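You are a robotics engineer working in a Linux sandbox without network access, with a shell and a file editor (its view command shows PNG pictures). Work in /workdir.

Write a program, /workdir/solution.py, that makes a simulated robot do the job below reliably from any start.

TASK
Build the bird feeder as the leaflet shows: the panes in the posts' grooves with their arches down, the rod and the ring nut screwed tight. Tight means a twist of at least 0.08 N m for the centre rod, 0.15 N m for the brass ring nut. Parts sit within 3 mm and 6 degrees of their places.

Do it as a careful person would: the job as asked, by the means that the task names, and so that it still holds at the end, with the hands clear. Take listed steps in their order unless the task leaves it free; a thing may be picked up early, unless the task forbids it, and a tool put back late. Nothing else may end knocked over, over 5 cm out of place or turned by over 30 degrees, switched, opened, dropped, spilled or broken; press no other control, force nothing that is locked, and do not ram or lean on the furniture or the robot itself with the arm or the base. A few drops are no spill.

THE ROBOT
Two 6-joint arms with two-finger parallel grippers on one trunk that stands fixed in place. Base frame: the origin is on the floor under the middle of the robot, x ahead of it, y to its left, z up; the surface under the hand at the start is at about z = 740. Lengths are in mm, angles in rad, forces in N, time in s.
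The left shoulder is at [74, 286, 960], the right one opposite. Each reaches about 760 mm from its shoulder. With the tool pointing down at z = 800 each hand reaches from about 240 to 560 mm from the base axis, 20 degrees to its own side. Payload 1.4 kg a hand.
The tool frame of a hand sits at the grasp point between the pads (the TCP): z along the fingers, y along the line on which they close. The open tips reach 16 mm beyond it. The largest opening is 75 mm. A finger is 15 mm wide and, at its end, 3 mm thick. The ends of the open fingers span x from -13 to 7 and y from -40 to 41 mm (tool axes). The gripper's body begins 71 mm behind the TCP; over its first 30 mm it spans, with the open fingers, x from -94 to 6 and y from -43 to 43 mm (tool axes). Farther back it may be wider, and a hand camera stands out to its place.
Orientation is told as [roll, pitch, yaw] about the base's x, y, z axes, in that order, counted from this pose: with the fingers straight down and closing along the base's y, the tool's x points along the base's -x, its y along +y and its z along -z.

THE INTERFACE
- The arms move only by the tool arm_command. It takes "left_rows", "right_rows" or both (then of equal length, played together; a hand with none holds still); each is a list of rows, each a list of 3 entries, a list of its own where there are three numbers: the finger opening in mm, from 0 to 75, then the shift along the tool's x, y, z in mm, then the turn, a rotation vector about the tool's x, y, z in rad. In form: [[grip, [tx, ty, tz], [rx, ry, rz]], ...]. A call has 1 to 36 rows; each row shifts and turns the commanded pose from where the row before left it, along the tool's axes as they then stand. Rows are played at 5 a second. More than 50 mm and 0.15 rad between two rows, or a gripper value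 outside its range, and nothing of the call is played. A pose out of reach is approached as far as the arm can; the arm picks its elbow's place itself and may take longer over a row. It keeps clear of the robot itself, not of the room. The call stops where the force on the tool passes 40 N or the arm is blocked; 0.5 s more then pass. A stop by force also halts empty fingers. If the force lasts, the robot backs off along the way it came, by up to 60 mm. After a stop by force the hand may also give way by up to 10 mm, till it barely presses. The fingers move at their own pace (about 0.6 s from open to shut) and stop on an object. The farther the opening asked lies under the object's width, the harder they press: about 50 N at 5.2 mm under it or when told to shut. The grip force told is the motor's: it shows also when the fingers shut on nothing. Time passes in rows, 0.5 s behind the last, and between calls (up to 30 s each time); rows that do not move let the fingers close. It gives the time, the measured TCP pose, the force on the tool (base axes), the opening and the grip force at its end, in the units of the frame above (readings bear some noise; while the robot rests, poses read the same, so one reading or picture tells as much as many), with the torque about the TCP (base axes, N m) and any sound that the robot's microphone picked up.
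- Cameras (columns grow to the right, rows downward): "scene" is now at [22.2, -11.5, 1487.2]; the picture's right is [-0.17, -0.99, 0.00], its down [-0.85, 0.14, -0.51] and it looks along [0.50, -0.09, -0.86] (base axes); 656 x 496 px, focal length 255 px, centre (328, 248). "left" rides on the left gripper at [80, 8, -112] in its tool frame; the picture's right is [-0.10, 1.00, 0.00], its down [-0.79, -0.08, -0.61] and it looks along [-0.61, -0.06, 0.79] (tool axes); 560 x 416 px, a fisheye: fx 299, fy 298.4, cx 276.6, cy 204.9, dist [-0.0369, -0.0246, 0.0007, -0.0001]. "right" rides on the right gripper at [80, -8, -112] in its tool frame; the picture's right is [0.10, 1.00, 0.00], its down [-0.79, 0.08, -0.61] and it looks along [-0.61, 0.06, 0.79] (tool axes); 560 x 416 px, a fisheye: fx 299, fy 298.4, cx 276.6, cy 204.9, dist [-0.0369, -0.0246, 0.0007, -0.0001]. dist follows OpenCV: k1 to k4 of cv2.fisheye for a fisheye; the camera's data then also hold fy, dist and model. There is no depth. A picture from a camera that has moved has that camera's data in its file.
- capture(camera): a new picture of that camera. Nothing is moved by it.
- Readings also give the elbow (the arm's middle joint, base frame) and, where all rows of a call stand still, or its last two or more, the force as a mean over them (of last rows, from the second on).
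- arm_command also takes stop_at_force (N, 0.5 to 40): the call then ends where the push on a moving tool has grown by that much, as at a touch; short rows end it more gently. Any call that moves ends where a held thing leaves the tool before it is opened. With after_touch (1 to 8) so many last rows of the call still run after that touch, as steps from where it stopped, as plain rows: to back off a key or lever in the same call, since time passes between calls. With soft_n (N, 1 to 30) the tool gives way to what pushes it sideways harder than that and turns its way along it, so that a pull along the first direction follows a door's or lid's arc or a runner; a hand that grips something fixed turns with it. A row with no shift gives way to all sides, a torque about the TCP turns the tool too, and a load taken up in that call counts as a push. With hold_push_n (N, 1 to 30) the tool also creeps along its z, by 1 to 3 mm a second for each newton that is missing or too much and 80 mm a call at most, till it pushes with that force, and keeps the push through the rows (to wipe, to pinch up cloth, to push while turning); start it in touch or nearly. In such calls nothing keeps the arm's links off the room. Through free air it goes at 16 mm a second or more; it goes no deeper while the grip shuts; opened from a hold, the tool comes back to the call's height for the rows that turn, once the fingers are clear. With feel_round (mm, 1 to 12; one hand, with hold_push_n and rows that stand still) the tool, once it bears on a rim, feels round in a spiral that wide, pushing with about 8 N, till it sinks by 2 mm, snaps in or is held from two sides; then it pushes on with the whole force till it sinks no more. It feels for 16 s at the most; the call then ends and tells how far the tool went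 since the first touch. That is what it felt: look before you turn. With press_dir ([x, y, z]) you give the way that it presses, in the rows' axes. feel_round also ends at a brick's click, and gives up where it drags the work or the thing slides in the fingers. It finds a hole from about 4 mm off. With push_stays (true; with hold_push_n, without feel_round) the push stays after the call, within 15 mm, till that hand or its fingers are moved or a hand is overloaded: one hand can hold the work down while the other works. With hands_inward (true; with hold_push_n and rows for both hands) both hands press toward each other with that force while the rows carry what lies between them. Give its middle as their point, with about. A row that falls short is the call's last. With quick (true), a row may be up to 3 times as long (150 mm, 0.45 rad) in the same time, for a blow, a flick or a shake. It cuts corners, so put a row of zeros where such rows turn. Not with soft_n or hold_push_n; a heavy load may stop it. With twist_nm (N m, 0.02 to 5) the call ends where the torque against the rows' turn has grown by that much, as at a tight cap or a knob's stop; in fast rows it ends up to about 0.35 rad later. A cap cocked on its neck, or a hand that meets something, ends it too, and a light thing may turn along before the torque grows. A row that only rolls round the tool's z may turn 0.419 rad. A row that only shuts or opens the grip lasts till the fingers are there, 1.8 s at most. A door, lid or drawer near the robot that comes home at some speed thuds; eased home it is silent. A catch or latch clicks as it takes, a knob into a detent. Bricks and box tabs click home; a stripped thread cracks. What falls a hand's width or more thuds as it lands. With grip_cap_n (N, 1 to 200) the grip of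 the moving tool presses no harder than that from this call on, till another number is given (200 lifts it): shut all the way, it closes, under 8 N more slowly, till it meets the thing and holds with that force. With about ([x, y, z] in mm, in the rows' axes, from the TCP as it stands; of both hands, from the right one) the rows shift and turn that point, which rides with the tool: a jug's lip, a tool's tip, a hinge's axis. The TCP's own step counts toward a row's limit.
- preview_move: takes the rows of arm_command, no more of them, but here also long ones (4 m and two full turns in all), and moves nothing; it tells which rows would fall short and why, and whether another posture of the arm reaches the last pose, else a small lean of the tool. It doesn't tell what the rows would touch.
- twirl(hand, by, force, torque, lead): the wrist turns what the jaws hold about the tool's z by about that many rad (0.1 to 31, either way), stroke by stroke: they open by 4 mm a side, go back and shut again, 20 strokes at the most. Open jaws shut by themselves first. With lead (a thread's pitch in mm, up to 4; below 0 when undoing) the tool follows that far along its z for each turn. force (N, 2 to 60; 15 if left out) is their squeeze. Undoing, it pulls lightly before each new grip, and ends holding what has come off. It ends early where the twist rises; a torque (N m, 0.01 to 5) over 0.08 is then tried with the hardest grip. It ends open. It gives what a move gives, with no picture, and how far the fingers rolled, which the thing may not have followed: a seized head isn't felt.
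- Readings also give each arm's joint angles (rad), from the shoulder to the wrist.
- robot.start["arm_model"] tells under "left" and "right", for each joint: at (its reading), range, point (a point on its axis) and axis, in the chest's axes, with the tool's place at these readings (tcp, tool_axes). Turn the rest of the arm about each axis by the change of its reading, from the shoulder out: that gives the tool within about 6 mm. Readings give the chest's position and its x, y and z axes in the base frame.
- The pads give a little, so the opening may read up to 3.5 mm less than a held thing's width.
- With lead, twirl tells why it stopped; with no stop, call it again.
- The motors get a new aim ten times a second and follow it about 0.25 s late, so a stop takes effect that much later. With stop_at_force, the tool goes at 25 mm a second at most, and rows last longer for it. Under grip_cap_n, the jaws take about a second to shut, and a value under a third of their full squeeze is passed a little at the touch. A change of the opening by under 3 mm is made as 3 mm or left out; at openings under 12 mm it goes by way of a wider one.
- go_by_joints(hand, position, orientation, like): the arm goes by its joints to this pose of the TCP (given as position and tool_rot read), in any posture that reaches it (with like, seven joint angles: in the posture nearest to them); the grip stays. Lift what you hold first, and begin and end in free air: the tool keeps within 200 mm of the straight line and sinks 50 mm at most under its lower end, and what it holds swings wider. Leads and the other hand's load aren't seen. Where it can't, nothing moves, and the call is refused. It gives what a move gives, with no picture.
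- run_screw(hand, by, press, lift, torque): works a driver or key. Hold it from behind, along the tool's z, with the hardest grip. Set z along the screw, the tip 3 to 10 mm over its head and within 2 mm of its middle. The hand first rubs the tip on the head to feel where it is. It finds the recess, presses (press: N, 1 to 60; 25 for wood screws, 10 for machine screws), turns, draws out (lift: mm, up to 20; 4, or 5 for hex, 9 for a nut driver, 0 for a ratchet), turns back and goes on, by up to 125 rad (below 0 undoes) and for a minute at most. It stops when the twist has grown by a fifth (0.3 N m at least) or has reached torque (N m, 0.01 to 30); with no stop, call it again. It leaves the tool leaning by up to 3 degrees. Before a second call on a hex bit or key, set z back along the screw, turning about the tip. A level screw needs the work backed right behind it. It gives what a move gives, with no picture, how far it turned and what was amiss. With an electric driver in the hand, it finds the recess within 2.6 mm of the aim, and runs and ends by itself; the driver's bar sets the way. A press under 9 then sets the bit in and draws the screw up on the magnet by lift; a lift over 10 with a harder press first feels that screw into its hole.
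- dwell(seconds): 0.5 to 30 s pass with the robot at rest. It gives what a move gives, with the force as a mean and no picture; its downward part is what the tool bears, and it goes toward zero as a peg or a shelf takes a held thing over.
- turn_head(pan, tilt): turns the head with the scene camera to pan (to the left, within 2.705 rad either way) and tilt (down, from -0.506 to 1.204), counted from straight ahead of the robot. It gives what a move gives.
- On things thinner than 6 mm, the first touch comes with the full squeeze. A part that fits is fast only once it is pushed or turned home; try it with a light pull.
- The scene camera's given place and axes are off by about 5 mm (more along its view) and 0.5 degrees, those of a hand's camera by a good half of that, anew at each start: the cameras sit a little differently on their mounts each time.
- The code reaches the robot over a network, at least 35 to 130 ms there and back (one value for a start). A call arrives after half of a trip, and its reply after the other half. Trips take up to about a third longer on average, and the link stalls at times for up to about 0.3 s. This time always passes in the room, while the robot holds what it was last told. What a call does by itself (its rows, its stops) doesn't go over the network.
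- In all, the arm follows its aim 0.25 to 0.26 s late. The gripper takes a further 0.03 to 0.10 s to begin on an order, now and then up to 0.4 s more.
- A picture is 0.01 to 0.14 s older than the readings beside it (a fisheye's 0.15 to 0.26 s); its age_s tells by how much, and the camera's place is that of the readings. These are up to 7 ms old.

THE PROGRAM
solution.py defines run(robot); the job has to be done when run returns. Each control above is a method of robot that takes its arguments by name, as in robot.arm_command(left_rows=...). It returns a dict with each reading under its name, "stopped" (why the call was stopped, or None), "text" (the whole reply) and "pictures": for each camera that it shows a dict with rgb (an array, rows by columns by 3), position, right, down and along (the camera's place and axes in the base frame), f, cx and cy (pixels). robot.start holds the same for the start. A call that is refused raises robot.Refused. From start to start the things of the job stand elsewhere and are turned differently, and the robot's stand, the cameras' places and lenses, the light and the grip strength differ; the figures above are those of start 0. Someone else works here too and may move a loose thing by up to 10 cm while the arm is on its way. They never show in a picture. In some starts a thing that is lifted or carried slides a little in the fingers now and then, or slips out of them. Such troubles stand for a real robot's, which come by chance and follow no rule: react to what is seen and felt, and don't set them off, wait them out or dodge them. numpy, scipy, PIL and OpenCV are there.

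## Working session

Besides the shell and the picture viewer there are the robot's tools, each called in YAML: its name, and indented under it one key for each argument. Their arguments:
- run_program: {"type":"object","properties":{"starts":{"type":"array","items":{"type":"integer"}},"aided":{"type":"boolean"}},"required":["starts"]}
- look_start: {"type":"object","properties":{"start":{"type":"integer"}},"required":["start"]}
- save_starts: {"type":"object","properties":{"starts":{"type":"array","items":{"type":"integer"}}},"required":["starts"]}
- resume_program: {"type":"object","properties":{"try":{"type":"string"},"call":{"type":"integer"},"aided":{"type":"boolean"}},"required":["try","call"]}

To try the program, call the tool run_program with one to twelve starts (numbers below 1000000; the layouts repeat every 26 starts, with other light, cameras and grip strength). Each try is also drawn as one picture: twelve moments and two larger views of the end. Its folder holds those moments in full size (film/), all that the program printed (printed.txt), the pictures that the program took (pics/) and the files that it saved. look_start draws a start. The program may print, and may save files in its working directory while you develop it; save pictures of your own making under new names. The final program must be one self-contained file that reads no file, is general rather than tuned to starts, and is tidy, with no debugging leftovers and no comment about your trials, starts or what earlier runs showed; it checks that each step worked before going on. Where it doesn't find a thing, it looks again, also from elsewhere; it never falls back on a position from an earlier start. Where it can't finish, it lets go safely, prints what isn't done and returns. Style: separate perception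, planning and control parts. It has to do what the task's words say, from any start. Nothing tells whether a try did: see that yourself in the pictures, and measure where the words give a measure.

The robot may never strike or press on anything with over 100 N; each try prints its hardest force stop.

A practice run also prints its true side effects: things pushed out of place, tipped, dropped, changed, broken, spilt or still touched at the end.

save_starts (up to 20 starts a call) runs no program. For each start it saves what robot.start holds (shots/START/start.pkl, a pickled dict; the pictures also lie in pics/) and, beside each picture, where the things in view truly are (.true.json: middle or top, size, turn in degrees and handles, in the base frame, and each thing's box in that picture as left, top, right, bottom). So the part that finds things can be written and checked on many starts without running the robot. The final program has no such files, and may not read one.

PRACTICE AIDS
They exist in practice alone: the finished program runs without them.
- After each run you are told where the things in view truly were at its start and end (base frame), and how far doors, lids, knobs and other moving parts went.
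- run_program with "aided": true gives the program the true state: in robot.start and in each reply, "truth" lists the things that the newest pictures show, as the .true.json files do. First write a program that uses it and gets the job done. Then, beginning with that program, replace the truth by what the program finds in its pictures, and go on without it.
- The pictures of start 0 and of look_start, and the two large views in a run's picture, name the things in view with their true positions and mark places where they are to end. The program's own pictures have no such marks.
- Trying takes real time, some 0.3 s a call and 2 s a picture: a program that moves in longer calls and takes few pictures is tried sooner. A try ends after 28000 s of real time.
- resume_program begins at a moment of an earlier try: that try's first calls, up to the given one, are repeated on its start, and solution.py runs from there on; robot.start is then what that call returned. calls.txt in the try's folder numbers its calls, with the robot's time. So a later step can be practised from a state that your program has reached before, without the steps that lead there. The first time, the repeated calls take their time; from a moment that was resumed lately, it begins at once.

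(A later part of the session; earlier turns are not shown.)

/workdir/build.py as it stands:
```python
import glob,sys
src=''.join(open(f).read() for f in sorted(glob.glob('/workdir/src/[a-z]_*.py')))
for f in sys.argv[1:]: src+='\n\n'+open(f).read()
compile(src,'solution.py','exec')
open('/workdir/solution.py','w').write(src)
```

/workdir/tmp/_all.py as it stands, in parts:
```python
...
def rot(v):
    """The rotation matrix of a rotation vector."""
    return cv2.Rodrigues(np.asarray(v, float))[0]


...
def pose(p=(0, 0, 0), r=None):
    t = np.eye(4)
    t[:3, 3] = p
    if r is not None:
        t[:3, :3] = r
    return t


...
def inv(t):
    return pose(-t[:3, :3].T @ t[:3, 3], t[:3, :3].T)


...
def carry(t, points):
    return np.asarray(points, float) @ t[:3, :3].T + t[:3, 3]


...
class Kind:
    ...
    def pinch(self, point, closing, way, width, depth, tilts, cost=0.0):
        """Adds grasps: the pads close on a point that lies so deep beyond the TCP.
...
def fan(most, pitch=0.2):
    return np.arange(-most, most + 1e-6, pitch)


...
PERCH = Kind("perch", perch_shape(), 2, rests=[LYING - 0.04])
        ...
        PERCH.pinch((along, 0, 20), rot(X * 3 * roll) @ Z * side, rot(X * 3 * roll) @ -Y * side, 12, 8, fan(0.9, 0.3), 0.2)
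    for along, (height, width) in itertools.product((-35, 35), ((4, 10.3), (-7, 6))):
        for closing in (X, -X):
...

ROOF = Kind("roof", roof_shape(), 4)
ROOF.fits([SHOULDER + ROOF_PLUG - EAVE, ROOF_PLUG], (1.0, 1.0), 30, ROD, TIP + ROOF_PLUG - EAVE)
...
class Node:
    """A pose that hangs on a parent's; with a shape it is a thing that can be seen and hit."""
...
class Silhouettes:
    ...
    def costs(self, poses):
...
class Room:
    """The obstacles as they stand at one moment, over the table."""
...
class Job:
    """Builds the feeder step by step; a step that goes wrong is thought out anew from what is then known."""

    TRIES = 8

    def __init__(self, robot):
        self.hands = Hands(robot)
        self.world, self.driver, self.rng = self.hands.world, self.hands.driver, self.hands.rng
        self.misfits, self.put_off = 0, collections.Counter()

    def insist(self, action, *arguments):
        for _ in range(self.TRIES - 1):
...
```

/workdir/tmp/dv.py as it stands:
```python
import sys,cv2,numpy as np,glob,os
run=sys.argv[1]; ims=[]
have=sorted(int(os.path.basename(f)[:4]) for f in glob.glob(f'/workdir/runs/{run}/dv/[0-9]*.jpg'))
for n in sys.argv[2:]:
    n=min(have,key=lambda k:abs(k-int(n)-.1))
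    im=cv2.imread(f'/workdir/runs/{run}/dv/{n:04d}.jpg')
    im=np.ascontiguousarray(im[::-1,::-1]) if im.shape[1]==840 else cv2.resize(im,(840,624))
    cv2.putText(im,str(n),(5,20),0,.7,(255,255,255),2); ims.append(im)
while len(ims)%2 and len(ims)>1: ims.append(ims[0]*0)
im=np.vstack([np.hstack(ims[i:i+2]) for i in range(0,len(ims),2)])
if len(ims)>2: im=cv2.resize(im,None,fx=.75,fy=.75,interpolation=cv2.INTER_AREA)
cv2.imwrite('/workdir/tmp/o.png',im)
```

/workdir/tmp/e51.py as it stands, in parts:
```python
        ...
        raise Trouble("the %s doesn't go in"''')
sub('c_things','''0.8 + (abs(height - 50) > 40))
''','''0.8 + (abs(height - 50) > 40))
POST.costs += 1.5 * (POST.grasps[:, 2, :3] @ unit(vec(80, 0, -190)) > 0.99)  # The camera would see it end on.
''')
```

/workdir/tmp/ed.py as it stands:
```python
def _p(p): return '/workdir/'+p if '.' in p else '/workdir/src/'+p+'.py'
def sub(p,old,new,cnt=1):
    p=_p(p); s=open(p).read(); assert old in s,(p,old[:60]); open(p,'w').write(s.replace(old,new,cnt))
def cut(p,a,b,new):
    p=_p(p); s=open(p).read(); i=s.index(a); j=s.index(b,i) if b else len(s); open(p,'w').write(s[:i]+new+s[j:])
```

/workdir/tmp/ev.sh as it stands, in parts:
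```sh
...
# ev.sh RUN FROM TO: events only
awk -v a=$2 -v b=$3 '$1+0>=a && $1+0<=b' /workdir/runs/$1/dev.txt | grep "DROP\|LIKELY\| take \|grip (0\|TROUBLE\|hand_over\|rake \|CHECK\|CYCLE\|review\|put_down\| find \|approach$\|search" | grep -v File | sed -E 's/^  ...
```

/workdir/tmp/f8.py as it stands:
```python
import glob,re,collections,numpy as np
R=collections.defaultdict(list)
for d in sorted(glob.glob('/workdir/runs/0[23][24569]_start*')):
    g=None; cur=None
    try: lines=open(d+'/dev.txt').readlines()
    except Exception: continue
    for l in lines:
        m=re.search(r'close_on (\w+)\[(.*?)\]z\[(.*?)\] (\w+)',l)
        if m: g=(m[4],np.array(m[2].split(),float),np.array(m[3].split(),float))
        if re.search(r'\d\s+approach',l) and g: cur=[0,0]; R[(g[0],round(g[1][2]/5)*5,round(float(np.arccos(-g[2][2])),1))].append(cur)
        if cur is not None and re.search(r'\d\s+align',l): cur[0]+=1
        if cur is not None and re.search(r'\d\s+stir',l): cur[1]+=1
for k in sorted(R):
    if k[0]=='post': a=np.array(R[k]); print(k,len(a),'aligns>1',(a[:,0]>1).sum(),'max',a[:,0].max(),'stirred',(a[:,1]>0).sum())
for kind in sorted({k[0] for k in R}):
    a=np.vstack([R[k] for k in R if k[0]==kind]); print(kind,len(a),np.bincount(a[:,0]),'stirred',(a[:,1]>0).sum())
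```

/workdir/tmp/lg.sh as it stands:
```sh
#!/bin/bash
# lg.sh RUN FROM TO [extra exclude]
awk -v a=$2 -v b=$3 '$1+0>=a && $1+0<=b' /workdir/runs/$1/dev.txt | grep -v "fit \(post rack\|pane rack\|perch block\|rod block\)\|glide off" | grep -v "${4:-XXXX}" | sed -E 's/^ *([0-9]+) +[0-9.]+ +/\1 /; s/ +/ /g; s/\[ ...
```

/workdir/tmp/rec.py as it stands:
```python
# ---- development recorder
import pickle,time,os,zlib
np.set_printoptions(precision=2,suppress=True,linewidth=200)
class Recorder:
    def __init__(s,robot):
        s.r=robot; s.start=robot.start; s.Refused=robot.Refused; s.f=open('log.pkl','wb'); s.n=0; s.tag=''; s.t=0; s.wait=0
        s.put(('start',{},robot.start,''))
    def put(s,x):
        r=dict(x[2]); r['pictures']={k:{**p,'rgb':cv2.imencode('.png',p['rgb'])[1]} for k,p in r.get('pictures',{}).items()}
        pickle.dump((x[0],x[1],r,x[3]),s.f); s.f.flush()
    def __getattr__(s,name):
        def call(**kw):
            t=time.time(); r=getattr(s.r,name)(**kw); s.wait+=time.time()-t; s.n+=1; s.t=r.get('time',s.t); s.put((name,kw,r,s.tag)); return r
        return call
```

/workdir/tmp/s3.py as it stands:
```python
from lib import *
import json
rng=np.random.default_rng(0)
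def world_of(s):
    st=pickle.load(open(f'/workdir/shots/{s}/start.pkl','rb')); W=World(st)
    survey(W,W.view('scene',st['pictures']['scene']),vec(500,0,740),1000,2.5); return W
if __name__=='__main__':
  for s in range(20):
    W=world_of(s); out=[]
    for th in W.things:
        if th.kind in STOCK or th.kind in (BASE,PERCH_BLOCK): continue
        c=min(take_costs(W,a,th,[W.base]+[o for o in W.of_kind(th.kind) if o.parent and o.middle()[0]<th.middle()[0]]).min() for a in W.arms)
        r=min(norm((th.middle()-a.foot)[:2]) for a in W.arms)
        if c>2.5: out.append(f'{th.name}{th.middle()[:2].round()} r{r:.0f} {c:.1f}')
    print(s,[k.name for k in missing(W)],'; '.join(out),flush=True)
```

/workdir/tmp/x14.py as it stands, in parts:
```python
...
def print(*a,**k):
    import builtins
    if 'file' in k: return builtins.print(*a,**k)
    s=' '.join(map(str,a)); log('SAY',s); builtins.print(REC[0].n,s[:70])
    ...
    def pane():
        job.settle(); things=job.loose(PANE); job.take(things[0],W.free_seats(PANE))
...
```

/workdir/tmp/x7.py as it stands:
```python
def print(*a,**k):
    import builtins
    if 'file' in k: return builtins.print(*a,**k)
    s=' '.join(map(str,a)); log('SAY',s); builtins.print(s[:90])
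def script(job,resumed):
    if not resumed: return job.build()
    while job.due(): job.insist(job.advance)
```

```bash
cd /workdir/tmp; sed -i 's/round(float(np.arccos(-g\[2\]\[2\])),1))\]/round(float(np.arccos(-g[2][2]))*(-1 if np.hypot(*g[1][:2])>2.5 else 1),1))]/' f8.py; python3 f8.py | grep "'post', 85"
```

```text
('post', 85, -1.2) 1 aligns>1 0 max 1 stirred 0
('post', 85, -0.8) 10 aligns>1 0 max 1 stirred 1
('post', 85, -0.6) 30 aligns>1 0 max 1 stirred 1
('post', 85, -0.2) 71 aligns>1 1 max 2 stirred 3
('post', 85, 0.0) 67 aligns>1 0 max 1 stirred 5
('post', 85, 0.2) 10 aligns>1 0 max 1 stirred 0
('post', 85, 0.4) 16 aligns>1 3 max 6 stirred 5
```

```bash
cd /workdir/tmp; sed -i 's/unit(vec(80, 0, -190)) > 0.99)/unit(vec(80, 0, -112)) > 0.95)/' e51.py; python3 e51.py; grep -n "TROUBLE" ../runs/034_start55/dev.txt | cut -c1-140
```

```text
1370: 649 1232.1       TROUBLE the fingers shut to 0 mm on the perch
1388: 658 1247.6       TROUBLE the fingers shut to 0 mm on the perch
1423: 681 1296.4       TROUBLE the fingers shut to 4 mm on the perch
1452: 698 1335.7       TROUBLE the fingers shut to 4 mm on the perch
1480: 715 1370.7       TROUBLE the fingers shut to 4 mm on the perch
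```

```bash
cd /workdir/tmp; ./lg.sh 034_start55 636 745 "fit base\|advance\|install\|bring\|SAY\|let_go\|grip (2" | head -80; python3 dv.py 034_start55 644 653 676 693
```

```text
636 grip (19.40) left tcp[442 5.2 809.1] gap19.2 F 0.1 M 0.01 0.02 spring -0.02
638 fit frame R n212 sh0.81/0.78 su0 d[-0 -0.1 0 ][-0 -1 0]
638 fit perch R n44 sh0.76/0.77 su1 d[-0.2 0.1 -0.3][-2 -1 -13]
639 fit perch L n71 sh0.79/0.75 su1 d[-0.1 0.1 0.1][-2 -0 6]
639 -> None h -0.1 err[-0.24 0.18][-3 -1 -6] bias[-0.1 -0.5 0 ]
639 CHECKPOINT perch
639 find perch right
642 fit frame R n139 sh0.77/0.75 su4 d[0.4 -0.2 -0 ][3 2 1]
642 fit perch R n89 sh0.05/0.08 su0 d[-0.3 -0.1 3.9][0 6 1]
642 fit perch R n89 sh0.05/0.08 su0 d[-0.3 -0.1 3.9][0 6 1]
642 fit perch R n94 sh0.62/0.49 su0 d[5.1 -0 -0.3][1 14 6]
642 take right[-35 -14 2]z[0 1 0] perch
642 close_on right[-35 -14 2]z[0 1 0] perch
644 fit perch R n98 sh0.55/0.41 su2 d[-0.3 -0.3 -0.1][14 -2 -7]
647 grip (0,200.00) right tcp[264.8 -201.3 757.1] gap0.0 F 44.1 M 0.04 0.0 spring -0.02
648 grip (18.30) right tcp[264.8 -202.1 756.1] gap18.1 F 0.0 M 0.0 0.0 spring 0.07
649 TROUBLE the fingers shut to 0 mm on the perch
649 find perch right
651 fit perch R n98 sh0.55/0.40 su0 d[0.9 -2.2 0.7][2 1 8]
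651 fit perch R n98 sh0.55/0.40 su0 d[0.9 -2.2 0.7][2 1 8]
651 take right[-35 -14 2]z[0 1 0] perch
651 close_on right[-35 -14 2]z[0 1 0] perch
653 fit perch R n99 sh0.60/0.47 su2 d[-0.7 0.5 -0.2][-1 0 -1]
656 grip (0,200.00) right tcp[263.8 -202.3 757.8] gap0.0 F 43.7 M 0.02 -0.03 spring 0.02
657 grip (18.30) right tcp[263.2 -203 757.6] gap18.1 F 0.0 M -0.03 -0.02 spring 0.01
658 TROUBLE the fingers shut to 0 mm on the perch
658 find perch
658 track_down perch
660 fit frame R n75 sh0.84/0.80 su3 d[0.3 0 0.1][-0 3 1]
662 LIKELY perch 2 shots share 0.80 merit 144 lead 9 [228 -232 746] [0.01 1 -0.02]
668 LIKELY perch 5 shots share 0.78 merit 298 lead 3 [228 -232 746] [0.01 1 0.02]
674 LIKELY perch 8 shots share 0.82 merit 508 lead 925 [228 -232 746] [0.01 1 0.02]
674 take right[-35 13 -6]z[0 -0.8 0.6] perch
674 close_on right[-35 13 -6]z[0 -0.8 0.6] perch
676 fit perch R n99 sh0.88/0.85 su4 d[-0.4 0.8 0.9][-17 3 9]
679 grip (0,200.00) right tcp[263.9 -247.6 759.1] gap4.4 F 56.7 M -0.3 -0.04 spring 0.06
680 grip (18.30) right tcp[263.7 -247.4 759.2] gap18.1 F 0.0 M -0.04 -0.16 spring 0.0
681 TROUBLE the fingers shut to 4 mm on the perch
681 find perch
681 track_down perch
685 fit frame R n153 sh0.70/0.67 su1 d[-0.1 -0.1 0.3][1 -0 -0]
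685 LIKELY perch 2 shots share 0.80 merit 136 lead 31 [230 -227 747] [0.01 1 -0.03]
687 fit frame R n107 sh0.54/0.52 su0 d[0 -0 0.1][-0 0 0]
691 LIKELY perch 5 shots share 0.83 merit 337 lead 118 [230 -227 747] [0 1 0.06]
691 take right[-35 13 -6]z[-0 -0.8 0.6] perch
691 close_on right[-35 13 -6]z[-0 -0.8 0.6] perch
693 fit perch R n99 sh0.82/0.70 su3 d[-0.4 0.5 0.9][-26 -2 16]
696 grip (0,200.00) right tcp[266.7 -242.8 759.7] gap4.1 F 56.6 M -0.43 0.04 spring -0.1
697 grip (18.30) right tcp[270 -243.5 759.6] gap17.8 F 0.0 M 0.04 0.13 spring 0.0
698 TROUBLE the fingers shut to 4 mm on the perch
698 find perch
698 track_down perch
700 fit frame R n180 sh0.85/0.81 su1 d[0.1 -0 0.3][0 0 1]
702 fit frame R n45 sh0.88/0.89 su10 d[0.5 -1 -0.9][5 3 0]
702 LIKELY perch 2 shots share 0.70 merit 112 lead 24 [232 -223 745] [0.01 1 0.07]
706 fit frame R n59 sh0.38/0.34 su2 d[-0.2 -0.1 0.4][1 1 0]
708 LIKELY perch 5 shots share 0.79 merit 319 lead 149 [232 -223 746] [-0 -1 0.05]
708 take right[37 -15 -5]z[-0.1 0.69 0.72] perch
708 close_on right[37 -15 -5]z[-0.1 0.69 0.72] perch
710 fit perch R n85 sh0.60/0.68 su2 d[0.2 -0.1 -1.1][21 15 2]
713 grip (0,200.00) right tcp[269.1 -237.4 759.8] gap4.1 F 56.9 M -0.05 0.03 spring -0.0
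714 grip (18.30) right tcp[269.4 -237.6 759.7] gap18.1 F 0.1 M 0.03 -0.05 spring 0.01
715 TROUBLE the fingers shut to 4 mm on the perch
715 find perch
715 track_down perch
717 fit frame R n120 sh0.87/0.83 su1 d[0.1 -0.1 0 ][-0 1 0]
719 fit frame R n114 sh0.85/0.81 su2 d[0.3 -0.1 0 ][0 2 1]
719 LIKELY perch 2 shots share 0.81 merit 135 lead 42 [234 -216 746] [-0 -1 0.07]
725 LIKELY perch 5 shots share 0.83 merit 336 lead 84 [234 -216 746] [0 -1 0.04]
725 take right[37 -15 -5]z[-0.1 0.69 0.72] perch
725 close_on right[37 -15 -5]z[-0.1 0.69 0.72] perch
727 fit perch R n85 sh0.59/0.65 su1 d[-0.1 -0.1 -0.5][10 12 -1]
730 grip (0,200.00) right tcp[268.4 -229.6 758.8] gap8.9 F 56.6 M 0.0 0.04 spring 0.01
732 fit perch R n68 sh0.73/0.72 su3 d[0.2 0.6 -0.7][52 3 -9]
732 fit perch R n68 sh0.73/0.72 su3 d[0.2 0.6 -0.7][52 3 -9]
732 hand_over right [0.17 0.35 1.98 -0.49 0.64 -1.56] left[1 0 30]z[0 0 -1]
733 close_on left[1 0 30]z[0 0 -1] perch
735 fit perch L n87 sh0.90/0.84 su6 d[0.6 0.7 0.6][10 -15 10]
738 grip (0,200.00) left tcp[559.4 -63.2 993 ] gap10.7 F 57.3 M 0.0 -0.06 spring 0.0
739 grip (17.90) right tcp[561.2 -98.3 1030.3] gap18.1 F 0.0 M -0.05 0.0 spring 0.02
```

View /workdir/tmp/o.png

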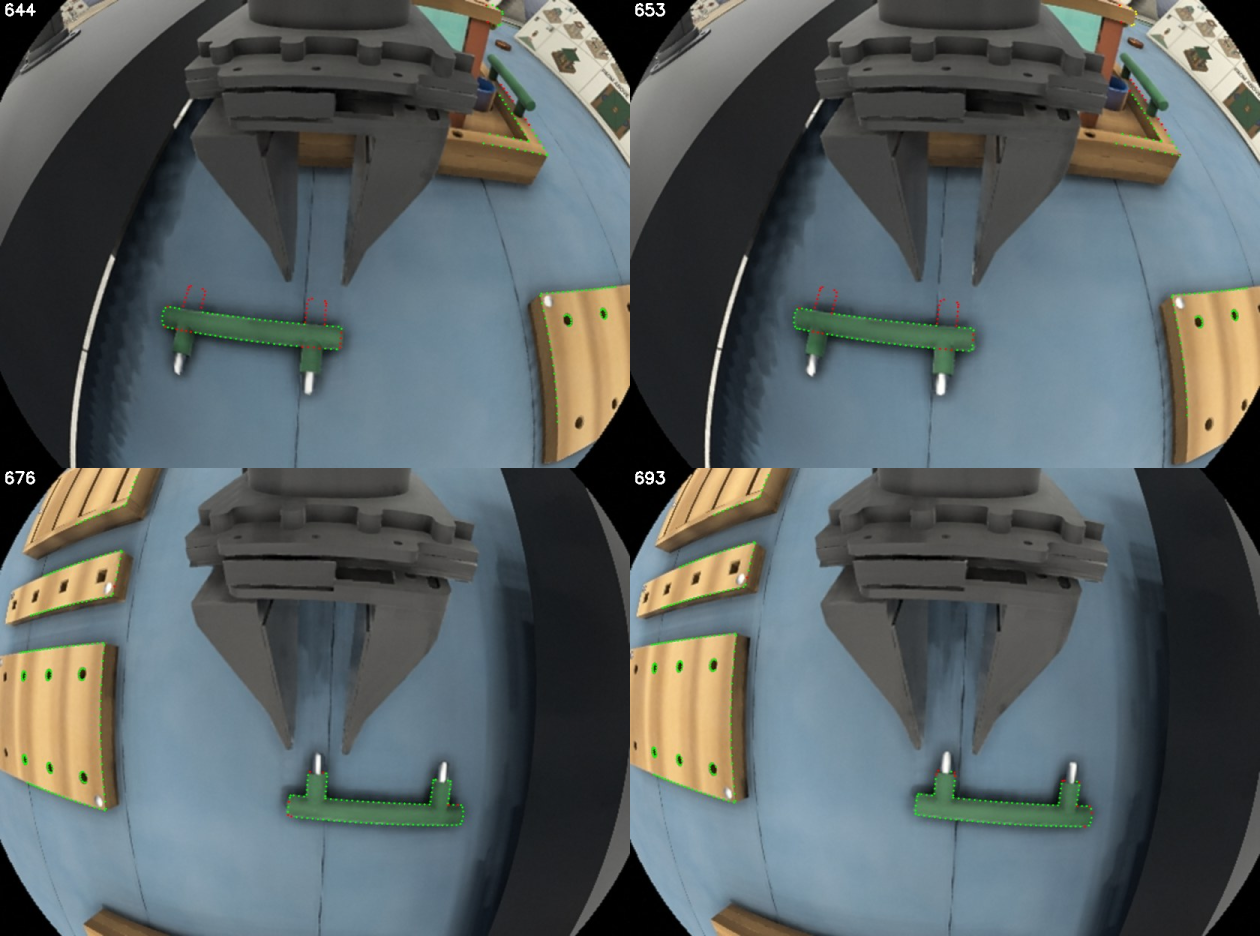

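```bash
cd /workdir/tmp; export OMP_NUM_THREADS=1; python3 - <<'EOF'
from lib import *
k=PERCH
for i,g in enumerate(k.grasps):
    if abs(k.widths[i]-10.3)<.01 and g[0,3]<0 and g[1,2]>0 and abs(g[0,2])<1e-6:
        p=carry(inv(g),np.c_[np.full(51,-35),np.zeros(51),np.linspace(-11,14,51)])
        ins=(p[:,2]<=16)&(p[:,0]<=7)&(p[:,0]>=-4.5-.8*(16-p[:,2]))
        z=np.linspace(-11,14,51)[ins]
        bar=Room([Node(pose(),None,k.shape)])
        print(g[:3,3].round(),g[:3,2].round(2),g[:3,0].round(1),'covers',(z.min(),z.max()) if len(z) else None,round(k.costs[i],2))
EOF
cat /tmp/k1.txt /tmp/k2.txt
```

```text
[-35. -12.  14.] [ 0.    0.57 -0.82] [0.  0.8 0.6] covers (np.float64(3.0), np.float64(8.0)) 0.89
[-35. -14.  12.] [ 0.    0.7  -0.72] [0.  0.7 0.7] covers (np.float64(3.0), np.float64(7.5)) 0.84
[-35. -15.  10.] [ 0.   0.8 -0.6] [0.  0.6 0.8] covers (np.float64(3.0), np.float64(8.0)) 0.79
[-35. -15.   8.] [ 0.    0.89 -0.46] [0.  0.5 0.9] covers (np.float64(2.5), np.float64(8.0)) 0.74
[-35. -15.   6.] [ 0.    0.95 -0.31] [0.  0.3 0.9] covers (np.float64(0.5), np.float64(8.0)) 0.7
[-35. -14.   4.] [ 0.    0.99 -0.16] [0.  0.2 1. ] covers (np.float64(-3.5), np.float64(8.5)) 0.65
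[-35. -14.   2.] [0. 1. 0.] [ 0. -0.  1.] covers (np.float64(-4.5), np.float64(8.5)) 0.6
[-35. -14.  -1.] [0.   0.99 0.16] [ 0.  -0.2  1. ] covers (np.float64(-5.0), np.float64(8.5)) 0.65
[-35. -14.  -3.] [0.   0.95 0.31] [ 0.  -0.3  0.9] covers (np.float64(-5.5), np.float64(5.5)) 0.7
[-35. -14.  -4.] [0.   0.89 0.46] [ 0.  -0.5  0.9] covers (np.float64(-6.5), np.float64(3.5)) 0.74
[-35. -13.  -6.] [0.  0.8 0.6] [ 0.  -0.6  0.8] covers (np.float64(-9.5), np.float64(3.0)) 0.79
[-35. -12.  -7.] [0.   0.7  0.72] [ 0.  -0.7  0.7] covers (np.float64(-11.0), np.float64(3.0)) 0.84
[-35. -10.  -8.] [0.   0.57 0.82] [ 0.  -0.8  0.6] covers (np.float64(-11.0), np.float64(3.5)) 0.89
[-35. -12.  -6.] [0.   0.57 0.82] [ 0.   0.8 -0.6] covers (np.float64(0.0), np.float64(5.0)) 0.89
[-35. -14.  -4.] [0.   0.7  0.72] [ 0.   0.7 -0.7] covers (np.float64(0.5), np.float64(5.0)) 0.84
[-35. -15.  -2.] [0.  0.8 0.6] [ 0.   0.6 -0.8] covers (np.float64(0.0), np.float64(5.0)) 0.79
[-35. -15.  -0.] [0.   0.89 0.46] [ 0.   0.5 -0.9] covers (np.float64(0.0), np.float64(5.5)) 0.74
[-35. -15.   2.] [0.   0.95 0.31] [ 0.   0.3 -0.9] covers (np.float64(0.0), np.float64(7.5)) 0.7
[-35. -14.   4.] [0.   0.99 0.16] [ 0.   0.2 -1. ] covers (np.float64(-0.5), np.float64(11.5)) 0.65
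[-35. -14.   6.] [ 0.  1. -0.] [ 0. -0. -1.] covers (np.float64(-0.5), np.float64(12.5)) 0.6
[-35. -14.   9.] [ 0.    0.99 -0.16] [ 0.  -0.2 -1. ] covers (np.float64(-0.5), np.float64(13.0)) 0.65
[-35. -14.  11.] [ 0.    0.95 -0.31] [ 0.  -0.3 -0.9] covers (np.float64(2.5), np.float64(13.5)) 0.7
[-35. -14.  12.] [ 0.    0.89 -0.46] [ 0.  -0.5 -0.9] covers (np.float64(4.5), np.float64(14.0)) 0.74
[-35. -13.  14.] [ 0.   0.8 -0.6] [ 0.  -0.6 -0.8] covers (np.float64(5.0), np.float64(14.0)) 0.79
[-35. -12.  15.] [ 0.    0.7  -0.72] [ 0.  -0.7 -0.7] covers (np.float64(5.0), np.float64(14.0)) 0.84
[-35. -10.  16.] [ 0.    0.57 -0.82] [ 0.  -0.8 -0.6] covers (np.float64(4.5), np.float64(14.0)) 0.89
0 OK   framLv percLv cupLv drag site[336.  30.  90.] rodR coneR cupL cupL(blind) postR postR postR postR paneR paneR paneR paneR framL percR>(blind) percL> percL percR> roofL washL nutL> | sim 1128 cpu 47
2 OK   framLv percRv percLv cupLv drag site[336.   0.  90.] rodR coneR cupL cupL postR postR postR postR paneR paneR paneR paneR framR percR>(blind) percL percR percR> roofL washL nutL> | sim 1136 cpu 51
1 OK   percRv drag site[322. 105.  -0.] rodR coneR cupL cupL postR postR> postR postR paneR paneR paneR paneR framL percR percR> percL>(blind) percL> roofL washL nutL | sim 1102 cpu 40
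3 OK   framLv cupLv drag site[322.  -0.  -0.] rodR coneR cupL(blind) cupL postR postR postR postR paneR paneR paneR paneR framL percR> draw percL>(blind) percR> percR roofL washL nutL> | sim 1112 cpu 52
```

```bash
cd /workdir/tmp; export OMP_NUM_THREADS=1; cat > e52.py <<'EOF'
from ed import *
cut('c_things','    for along, (height, width) in itertools.product((-35, 35)','ROOF = Kind','''    for along, closing, tilt in itertools.product((-35, 35), (X, -X), fan(0.96, 0.16)):
        barwards = max(-side * closing[0] * tilt, 0)
        for height, width in ((4 + 4.5 * barwards, 10.3), (-7, 6)):
            PERCH.pinch((along, 0, height), rot(Z * roll) @ closing, rot(Z * roll) @ -Y * side, width, 13.5 + 8 * abs(roll),
                        [tilt], 0.6 + 2 * abs(roll) + (height < 0))

''')
sub('p_job','TRIES = 8','TRIES = 11')
EOF
python3 e52.py; for d in ../runs/03[245]_start* ../runs/02[69]_start*; do n=$(grep -c "LIKELY pane.*\[-\?0\(\.0[0-9]\)\? \+-\?1\.\? \+-\?0" $d/dev.txt); g=$(grep -E "grip \(0,200.00\).*gap(2[0-9]|1[89])\." $d/dev.txt | wc -l); t=$(grep "TROUBLE.*pane" $d/dev.txt | sed -E 's/.*TROUBLE //; s/[0-9]+ mm/N/' | sort | uniq -c | tr -s ' ' | tr '\n' ';'); [ -n "$t" ] && echo "${d##*/} $t"; done | cut -c1-250
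```

```text
032_start35  1 the pane is stuck;
032_start40  1 the pane doesn't come onto its line; 1 the pane sticks on its way down;
032_start41  1 the pane sticks on its way down;
032_start43  2 the fingers shut to N on the pane;
034_start44  1 the fingers shut to N on the pane; 4 the pane doesn't sit in its place; 1 the pane slipped out of the fingers; 4 the pane wasn't seen in front of the fingers;
034_start62  1 the pane pushes a post aside;
034_start64  1 the fingers shut to N on the pane; 7 the pane is stuck;
034_start66  4 the fingers shut to N on the pane;
035_start35  1 the fingers shut to N on the pane; 1 the pane is stuck;
035_start64  4 the pane is stuck;
026_start17  1 the pane doesn't come onto its line;
026_start37  1 the pane sticks on its way down;
029_start10  12 the fingers shut to N on the pane;
029_start11  7 the fingers shut to N on the pane; 4 the pane is out of reach; 2 the pane isn't where it was; 5 the pane wasn't seen in front of the fingers;
029_start12  3 the fingers shut to N on the pane;
029_start13  1 the pane isn't where it was; 1 the pane wasn't seen in front of the fingers;
029_start8  7 the fingers shut to N on the pane;
029_start9  10 the fingers shut to N on the pane;
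```

```bash
cd /workdir/tmp; export OMP_NUM_THREADS=1; for r in 032_start43 034_start66 035_start35 034_start44; do echo == $r; grep -E "take (left|right).*pane|grip \(0,2|TROUBLE|LIKELY pane [58]|draw |put_down" ../runs/$r/dev.txt | awk '/take .* pane/{p=3} /TROUBLE|LIKELY|draw /{print; next} p>0{print; p--}' | sed -E 's/^ *([0-9]+) +[0-9.]+ +/\1 /; s/ +/ /g; s/\[ /[/g; s/\.( |\])/\1/g' | grep -v "take right\[-\?[0-9]* 0 10[01]" | cut -c1-120 | sed -n '/TROUBLE.*\(left the tool\|lost its\|slipped\|shut to\)/,$p' | head -34; done
```

```text
== 032_start43
428 TROUBLE the fingers shut to 15 mm on the pane
430 take right[10 -0 100]z[-0.68 0 -0.73] pane
436 grip (0,200.00) right tcp[407.4 -306 834.7] gap0.0 F 38.4 M 0.22 0.17 spring 0.12
438 TROUBLE the fingers shut to 0 mm on the pane
448 LIKELY pane 5 shots share 0.90 merit 241 lead 170 [418 -315 792] [-0 0.06 1 ]
453 grip (0,200.00) right tcp[419 -334.3 844.4] gap2.2 F 54.9 M 0.02 0.37 spring -0.17
485 grip (0,200.00) right tcp[456.1 -325.4 843.9] gap2.0 F 54.8 M 0.04 0.02 spring 0.08
512 take right[10 -0 100]z[-0.68 0 -0.73] pane
518 grip (0,200.00) right tcp[493.9 -304.3 844.9] gap2.0 F 55.1 M -0.03 -0.03 spring 0.0
554 grip (0,200.00) right tcp[532.8 -312.3 844.1] gap2.0 F 54.9 M -0.01 0.0 spring 0.06
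594 grip (0,200.00) left tcp[437.9 296.6 758 ] gap27.5 F 55.2 M 0.01 0.03 spring 0.0
683 TROUBLE the perch sticks on its way down
865 TROUBLE the nut wasn't seen in front of the fingers
883 TROUBLE the fingers shut to 0 mm on the nut
892 TROUBLE the fingers shut to 0 mm on the nut
901 TROUBLE the fingers shut to 0 mm on the nut
910 TROUBLE the fingers shut to 0 mm on the nut
919 TROUBLE the fingers shut to 0 mm on the nut
928 TROUBLE the fingers shut to 0 mm on the nut
937 TROUBLE the fingers shut to 0 mm on the nut
== 034_start66
167 TROUBLE the right arm stopped: stopped in row 7 (right hand): the held thing left the tool; the commanded pose is no
204 TROUBLE the right arm stopped: out of reach
236 TROUBLE the right arm stopped: out of reach
263 TROUBLE the left arm stopped: stopped in row 10 (left hand): the held thing left the tool; the commanded pose is now
501 take right[22 -0 101]z[-0.3 0 -0.96] pane
508 grip (0,200.00) right tcp[406.2 -292.4 843.4] gap2.1 F 53.9 M 0.02 0.23 spring -0.13
539 take right[6 -0 100]z[-0.68 0 -0.73] pane
546 grip (0,200.00) right tcp[445.8 -308.6 845.9] gap1.9 F 54.0 M 0.02 -0.01 spring -0.0
574 take right[10 -0 100]z[-0.68 0 -0.73] pane
581 grip (0,200.00) right tcp[485.8 -305.5 845.8] gap1.9 F 54.0 M -0.02 0.0 spring -0.0
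608 take right[10 -0 100]z[-0.68 0 -0.73] pane
614 grip (0,200.00) right tcp[525.8 -305.7 847.5] gap1.9 F 53.8 M -0.02 -0.06 spring 0.0
701 LIKELY pane 5 shots share 0.92 merit 296 lead 188 [344 26 812] [0 -0.28 0.96]
711 LIKELY pane 5 shots share 0.73 merit 189 lead 153 [344 143 813] [-0.02 0.27 0.96]
721 LIKELY pane 5 shots share 0.93 merit 360 lead 169 [396 84 814] [0 -0.16 0.99]
721 take right[10 -0 100]z[-0.68 0 -0.73] pane
727 grip (0,200.00) right tcp[299.1 73.6 867.7] gap1.9 F 54.3 M 0.01 0.05 spring -0.01
730 put_down right [277.8 -106 754.6]
745 LIKELY pane 5 shots share 0.78 merit 350 lead 160 [286 -153 742] [-0 1 0.01]
745 take left[-5 0 101]z[0.56 0 -0.83] pane
751 grip (0,200.00) left tcp[405 89 864.6] gap2.1 F 53.8 M -0.01 -0.02 spring 0.0
754 put_down left [575.3 572.3 747 ]
768 LIKELY pane 5 shots share 0.72 merit 291 lead 125 [573 494 744] [-0.01 -1 -0 ]
768 take left[-1 0 100]z[0 -0 -1] pane
773 grip (0,200.00) left tcp[343.6 156.9 863 ] gap1.9 F 54.2 M 0.01 0.02 spring 0.01
775 put_down left [461.2 315.7 741.3]
789 LIKELY pane 5 shots share 0.75 merit 338 lead 178 [422 349 743] [-0.01 -1 0.02]
795 grip (0,200.00) right tcp[346.6 9.2 861.6] gap1.9 F 53.5 M -0.02 0.03 spring -0.0
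798 put_down right [334.1 -387.2 741.4]
812 LIKELY pane 5 shots share 0.85 merit 404 lead 191 [334 -339 742] [0.01 1 0 ]
883 take left[-28 17 5]z[0 -1 0] pane
889 grip (0,200.00) left tcp[248.6 -115.9 755.6] gap24.6 F 54.4 M 0.02 0.01 spring 0.03
898 grip (0,200.00) right tcp[389.3 -210.2 939.8] gap2.1 F 54.1 M 0.0 0.03 spring -0.0
928 take right[28 17 2]z[-0 -1 0] pane
== 035_start35
307 TROUBLE the fingers shut to 0 mm on the pane
317 LIKELY pane 5 shots share 0.84 merit 252 lead 172 [576 -364 793] [-0 -0.05 1 ]
322 grip (0,200.00) right tcp[575.1 -335.5 845.4] gap2.0 F 52.2 M 0.0 0.02 spring -0.01
328 TROUBLE the right arm stopped: stopped in row 5 (right hand): the held thing left the tool; the commanded pose is no
338 LIKELY pane 5 shots share 0.86 merit 373 lead 133 [503 -216 758] [-0 1 -0]
338 take right[28 17 5]z[0 -1 0] pane
343 grip (0,200.00) right tcp[474.6 -261.4 770.9] gap24.4 F 52.2 M 0.04 -0.04 spring -0.01
351 grip (0,200.00) left tcp[566.4 -7.6 1034.5] gap2.0 F 52.0 M 0.0 -0.07 spring -0.01
== 034_start44
732 TROUBLE the right arm stopped: stopped in row 6 (right hand): the held thing left the tool; the commanded pose is no
742 LIKELY pane 5 shots share 0.89 merit 363 lead 187 [337 -51 789] [0.01 -1 0.01]
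742 take right[-12 -6 98]z[-0.12 0.43 -0.89] pane
747 grip (0,200.00) right tcp[349.1 -97 808.7] gap2.3 F 50.1 M 0.06 -0.09 spring -0.28
750 put_down right [308.2 -309.9 742.5]
764 LIKELY pane 5 shots share 0.85 merit 402 lead 171 [306 -354 742] [-0.02 1 -0 ]
764 take right[28 17 5]z[0 -1 0] pane
769 grip (0,200.00) right tcp[336.8 -311.4 754.8] gap25.0 F 49.8 M -0.03 0.0 spring 0.01
773 TROUBLE the right arm stopped: stopped in row 4 (right hand): the held thing left the tool; the commanded pose is no
783 LIKELY pane 5 shots share 0.79 merit 351 lead 168 [310 -354 742] [-0.02 1 0.01]
783 take right[28 17 5]z[0 -1 0] pane
788 grip (0,200.00) right tcp[340.1 -310.9 754.9] gap25.0 F 50.1 M 0.06 0.03 spring -0.01
796 grip (0,200.00) left tcp[533.6 -31 949 ] gap2.0 F 49.6 M -0.02 0.13 spring -0.03
886 LIKELY pane 5 shots share 0.67 merit 144 lead 87 [278 31 812] [-0.01 0.31 0.95]
897 LIKELY pane 5 shots share 0.87 merit 237 lead 104 [340 7 811] [-0 0.37 0.93]
897 take right[10 -0 100]z[-0.68 0 -0.73] pane
899 TROUBLE the pane wasn't seen in front of the fingers
901 take left[10 -0 100]z[-0.68 0 -0.73] pane
904 TROUBLE the pane wasn't seen in front of the fingers
914 LIKELY pane 5 shots share 0.87 merit 273 lead 126 [339 78 814] [0 0 1]
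914 take left[-0 0 101]z[0.15 0 -0.99] pane
916 TROUBLE the pane wasn't seen in front of the fingers
922 take left[-22 0 100]z[0.68 0 -0.73] pane
924 TROUBLE the pane wasn't seen in front of the fingers
934 LIKELY pane 5 shots share 0.47 merit 28 lead 12 [280 29 810] [-0.05 0.29 0.96]
940 LIKELY pane 8 shots share 0.43 merit 11 lead 35 [278 29 813] [-0.05 0.3 0.95]
940 take right[3 -0 100]z[0 -0 -1] pane
946 grip (0,200.00) right tcp[262.3 25.3 863.2] gap2.0 F 50.1 M -0.02 0.03 spring 0.0
949 put_down right [594.9 227.5 741.5]
966 LIKELY pane 5 shots share 0.82 merit 397 lead 177 [577 149 742] [0 -1 0.01]
966 take right[30 -0 100]z[-0.68 0 -0.73] pane
972 grip (0,200.00) right tcp[310.6 25.9 858.5] gap2.0 F 49.9 M -0.03 0.0 spring -0.01
974 put_down right [262.6 -462.1 754.5]
988 LIKELY pane 5 shots share 0.82 merit 387 lead 171 [296 -424 743] [-0 1 -0.01]
```

```bash
cd /workdir; cat /tmp/k1.txt /tmp/k2.txt tmp/k3.txt 2>/dev/null | tail -60; ps aux | grep kin.py | head
```

```text
0 OK   framLv percLv cupLv drag site[336.  30.  90.] rodR coneR cupL cupL(blind) postR postR postR postR paneR paneR paneR paneR framL percR>(blind) percL> percL percR> roofL washL nutL> | sim 1128 cpu 47
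2 OK   framLv percRv percLv cupLv drag site[336.   0.  90.] rodR coneR cupL cupL postR postR postR postR paneR paneR paneR paneR framR percR>(blind) percL percR percR> roofL washL nutL> | sim 1136 cpu 51
4 OK   framLv percRv drag site[336.   0.  90.] rodR coneR cupL cupR postR postR postR postR paneR paneR paneR paneR framL percR>(blind) percR percR> percR> roofL washL nutL> | sim 1118 cpu 60
6 OK   framLv percRv drag site[322.  -0. 180.] rodR coneR cupL(blind) cupL postR postR postR(blind) postR paneR paneR paneR paneR framL percR> percR> percR>(blind) percR roofL washL nutL | sim 1069 cpu 52
8 OK   framLv drag site[322.   0.   0.] rodR coneR cupL cupL postR postR(blind) postR postR>> paneR paneR paneR paneR framL percR> percR percR(blind) percR>(blind) roofL washL nutL> | sim 1090 cpu 40
10 OK   framLv cupLv washLv drag site[336.   0.  90.] rodR coneR cupL(blind) cupL postR postR postR postR>> paneR paneR paneR paneR framL percR rakev percR>(blind) percR>(blind) percR percR>(blind) roofL washL nutL | sim 1166 cpu 53
12 OK   percRv drag site[336.   0.  90.] rodR coneR cupL cupL postR postR postR postR>> paneR paneR paneR paneR>> framL percR rakev percR> percR percR>(blind) percL>(blind) roofL washL nutL> | sim 1223 cpu 67
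1 OK   percRv drag site[322. 105.  -0.] rodR coneR cupL cupL postR postR> postR postR paneR paneR paneR paneR framL percR percR> percL>(blind) percL> roofL washL nutL | sim 1102 cpu 40
3 OK   framLv cupLv drag site[322.  -0.  -0.] rodR coneR cupL(blind) cupL postR postR postR postR paneR paneR paneR paneR framL percR> draw percL>(blind) percR> percR roofL washL nutL> | sim 1112 cpu 52
5 OK   framLv percRv cupRv drag site[336.  30.  90.] rodR coneR cupR cupL postR postR postR postR paneR paneR paneR paneR framL percR> percR>(blind) percL> percR> roofL washL nutL | sim 1131 cpu 64
7 OK   framLv percRv drag site[336.  25.  90.] rodR coneR cupR cupL postR postR postR postR paneR paneR percRv paneR paneR framR percL>(blind) percR percR> percR> roofL washL nutL> | sim 1142 cpu 56
9 OK   drag site[336.  -0.  90.] rodR coneR cupR cupL postR postR postR postR>> paneR paneR paneR paneR>> framL draw percR>(blind) percL percR percR>(blind) roofL washL nutL> | sim 1201 cpu 47
11 OK   percLv drag site[336. 135.  90.] rodR coneR cupL cupL(blind) postR postR> postR postR paneR paneR paneR paneR> framL percR> percL>(blind) percR percR> roofL washL nutL | sim 1130 cpu 47
13 OK   percRv drag site[322.   5. 180.] rodR coneR cupL(blind) cupL postR postR postR postR paneR paneR paneR paneR framR percR percR>(blind) percL> percR> roofL washL nutL | sim 1057 cpu 48
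agent     8391  0.0  0.0   4320  2644 ?        S    14:52   0:00 grep kin.py
```

```bash
cd /workdir; cat tmp/e51.py; cat tmp/e52.py; wc -l src/*; python3 build.py tmp/rec.py tmp/dev.py tmp/x7.py; python3 -m py_compile solution.py && echo ok; python3 -m pyflakes solution.py 2>&1 | head
```

```text
from ed import *
sub('o_fit','TRIES = [(0, 0), (0, 0), (0, 1),','TRIES = [(0, 0), (0, 0), (0, 0), (0, 1),')
cut('o_fit','    def post_witness(self):','    def approach(self):','''    def post_witness(self):
        """Sets the other hand's camera, if there is room, where it sees best what the last onlooker sees worst."""
        world, arm, witness, last = self.world, self.arm, self.world.other(self.arm), self.onlookers[-1]
        entry = carry(world.base.world() @ self.goal, Z * (self.kind.catches[0] + self.kind.shape.low[2]))
        depth = unit((entry - last.camera.world()[:3, 3] - 100 * (last is arm) * arm.tool.world()[:3, 0]) * (1, 1, 0))
        low = self.tool(self.kind.fall)
        lowered = [node for tool in (low, low @ shift(0, 0, -BACK_OFF)) for node in
                   arm_nodes(arm, arm.inverse(tool)[0], 60)]

        def wish(postures, sight):
            return travel(postures, witness.q) / 3000 + 1.5 * (sight @ depth) ** 2 + 1.5 * np.abs(sight[:, 2] + 0.35)

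        ignoring = [self.thing, world.base] + self.mates
        for point, more in ((entry, []), (entry + 20 * Z, arm.fingers)):
            with contextlib.suppress(Trouble):
                distance = 170 + 0.5 * self.thing.shape.radius
                view = self.hands.look_at(witness, point, distance, ignoring + more, wish, lowered)[0]
                break
        else:
            return self.hands.park(witness) if last is arm else None
        self.onlookers = [arm, witness]
        self.take_in(view)

''')
sub('o_fit','        for aside in self.TRIES:\n','        for count, aside in enumerate(self.TRIES):\n')
sub('o_fit','''* Z), 8)
            self.sight()
        raise Trouble("the %s doesn't go in"''','''* Z), 8)
            self.sight()
            if count == 1 and self.arm.held:
                self.world.estimate.doubt(self.thing, World.SLIP * (0.2, 1, 0.2, 1, 0.2, 1), axes=inv(self.thing.t))
                self.post_witness()
        raise Trouble("the %s doesn't go in"''')
sub('c_things','''0.8 + (abs(height - 50) > 40))
''','''0.8 + (abs(height - 50) > 40))
POST.costs += 1.5 * (POST.grasps[:, 2, :3] @ unit(vec(80, 0, -112)) > 0.95)  # The camera would see it end on.
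''')
from ed import *
cut('c_things','    for along, (height, width) in itertools.product((-35, 35)','ROOF = Kind','''    for along, closing, tilt in itertools.product((-35, 35), (X, -X), fan(0.96, 0.16)):
        barwards = max(-side * closing[0] * tilt, 0)
        for height, width in ((4 + 4.5 * barwards, 10.3), (-7, 6)):
            PERCH.pinch((along, 0, height), rot(Z * roll) @ closing, rot(Z * roll) @ -Y * side, width, 13.5 + 8 * abs(roll),
                        [tilt], 0.6 + 2 * abs(roll) + (height < 0))

''')
sub('p_job','TRIES = 8','TRIES = 11')
   160 src/a_geom.py
   156 src/b_shape.py
    54 src/c_robot.py
   355 src/c_things.py
   231 src/d_vision.py
   182 src/e_arm.py
   257 src/f_world.py
   276 src/g_find.py
   192 src/h_lost.py
   216 src/i_route.py
   404 src/j_grasp.py
    82 src/k_site.py
   119 src/m_drive.py
   292 src/n_skills.py
   340 src/o_fit.py
   287 src/p_job.py
  3603 total
ok
python3.13: No module named pyflakes
```

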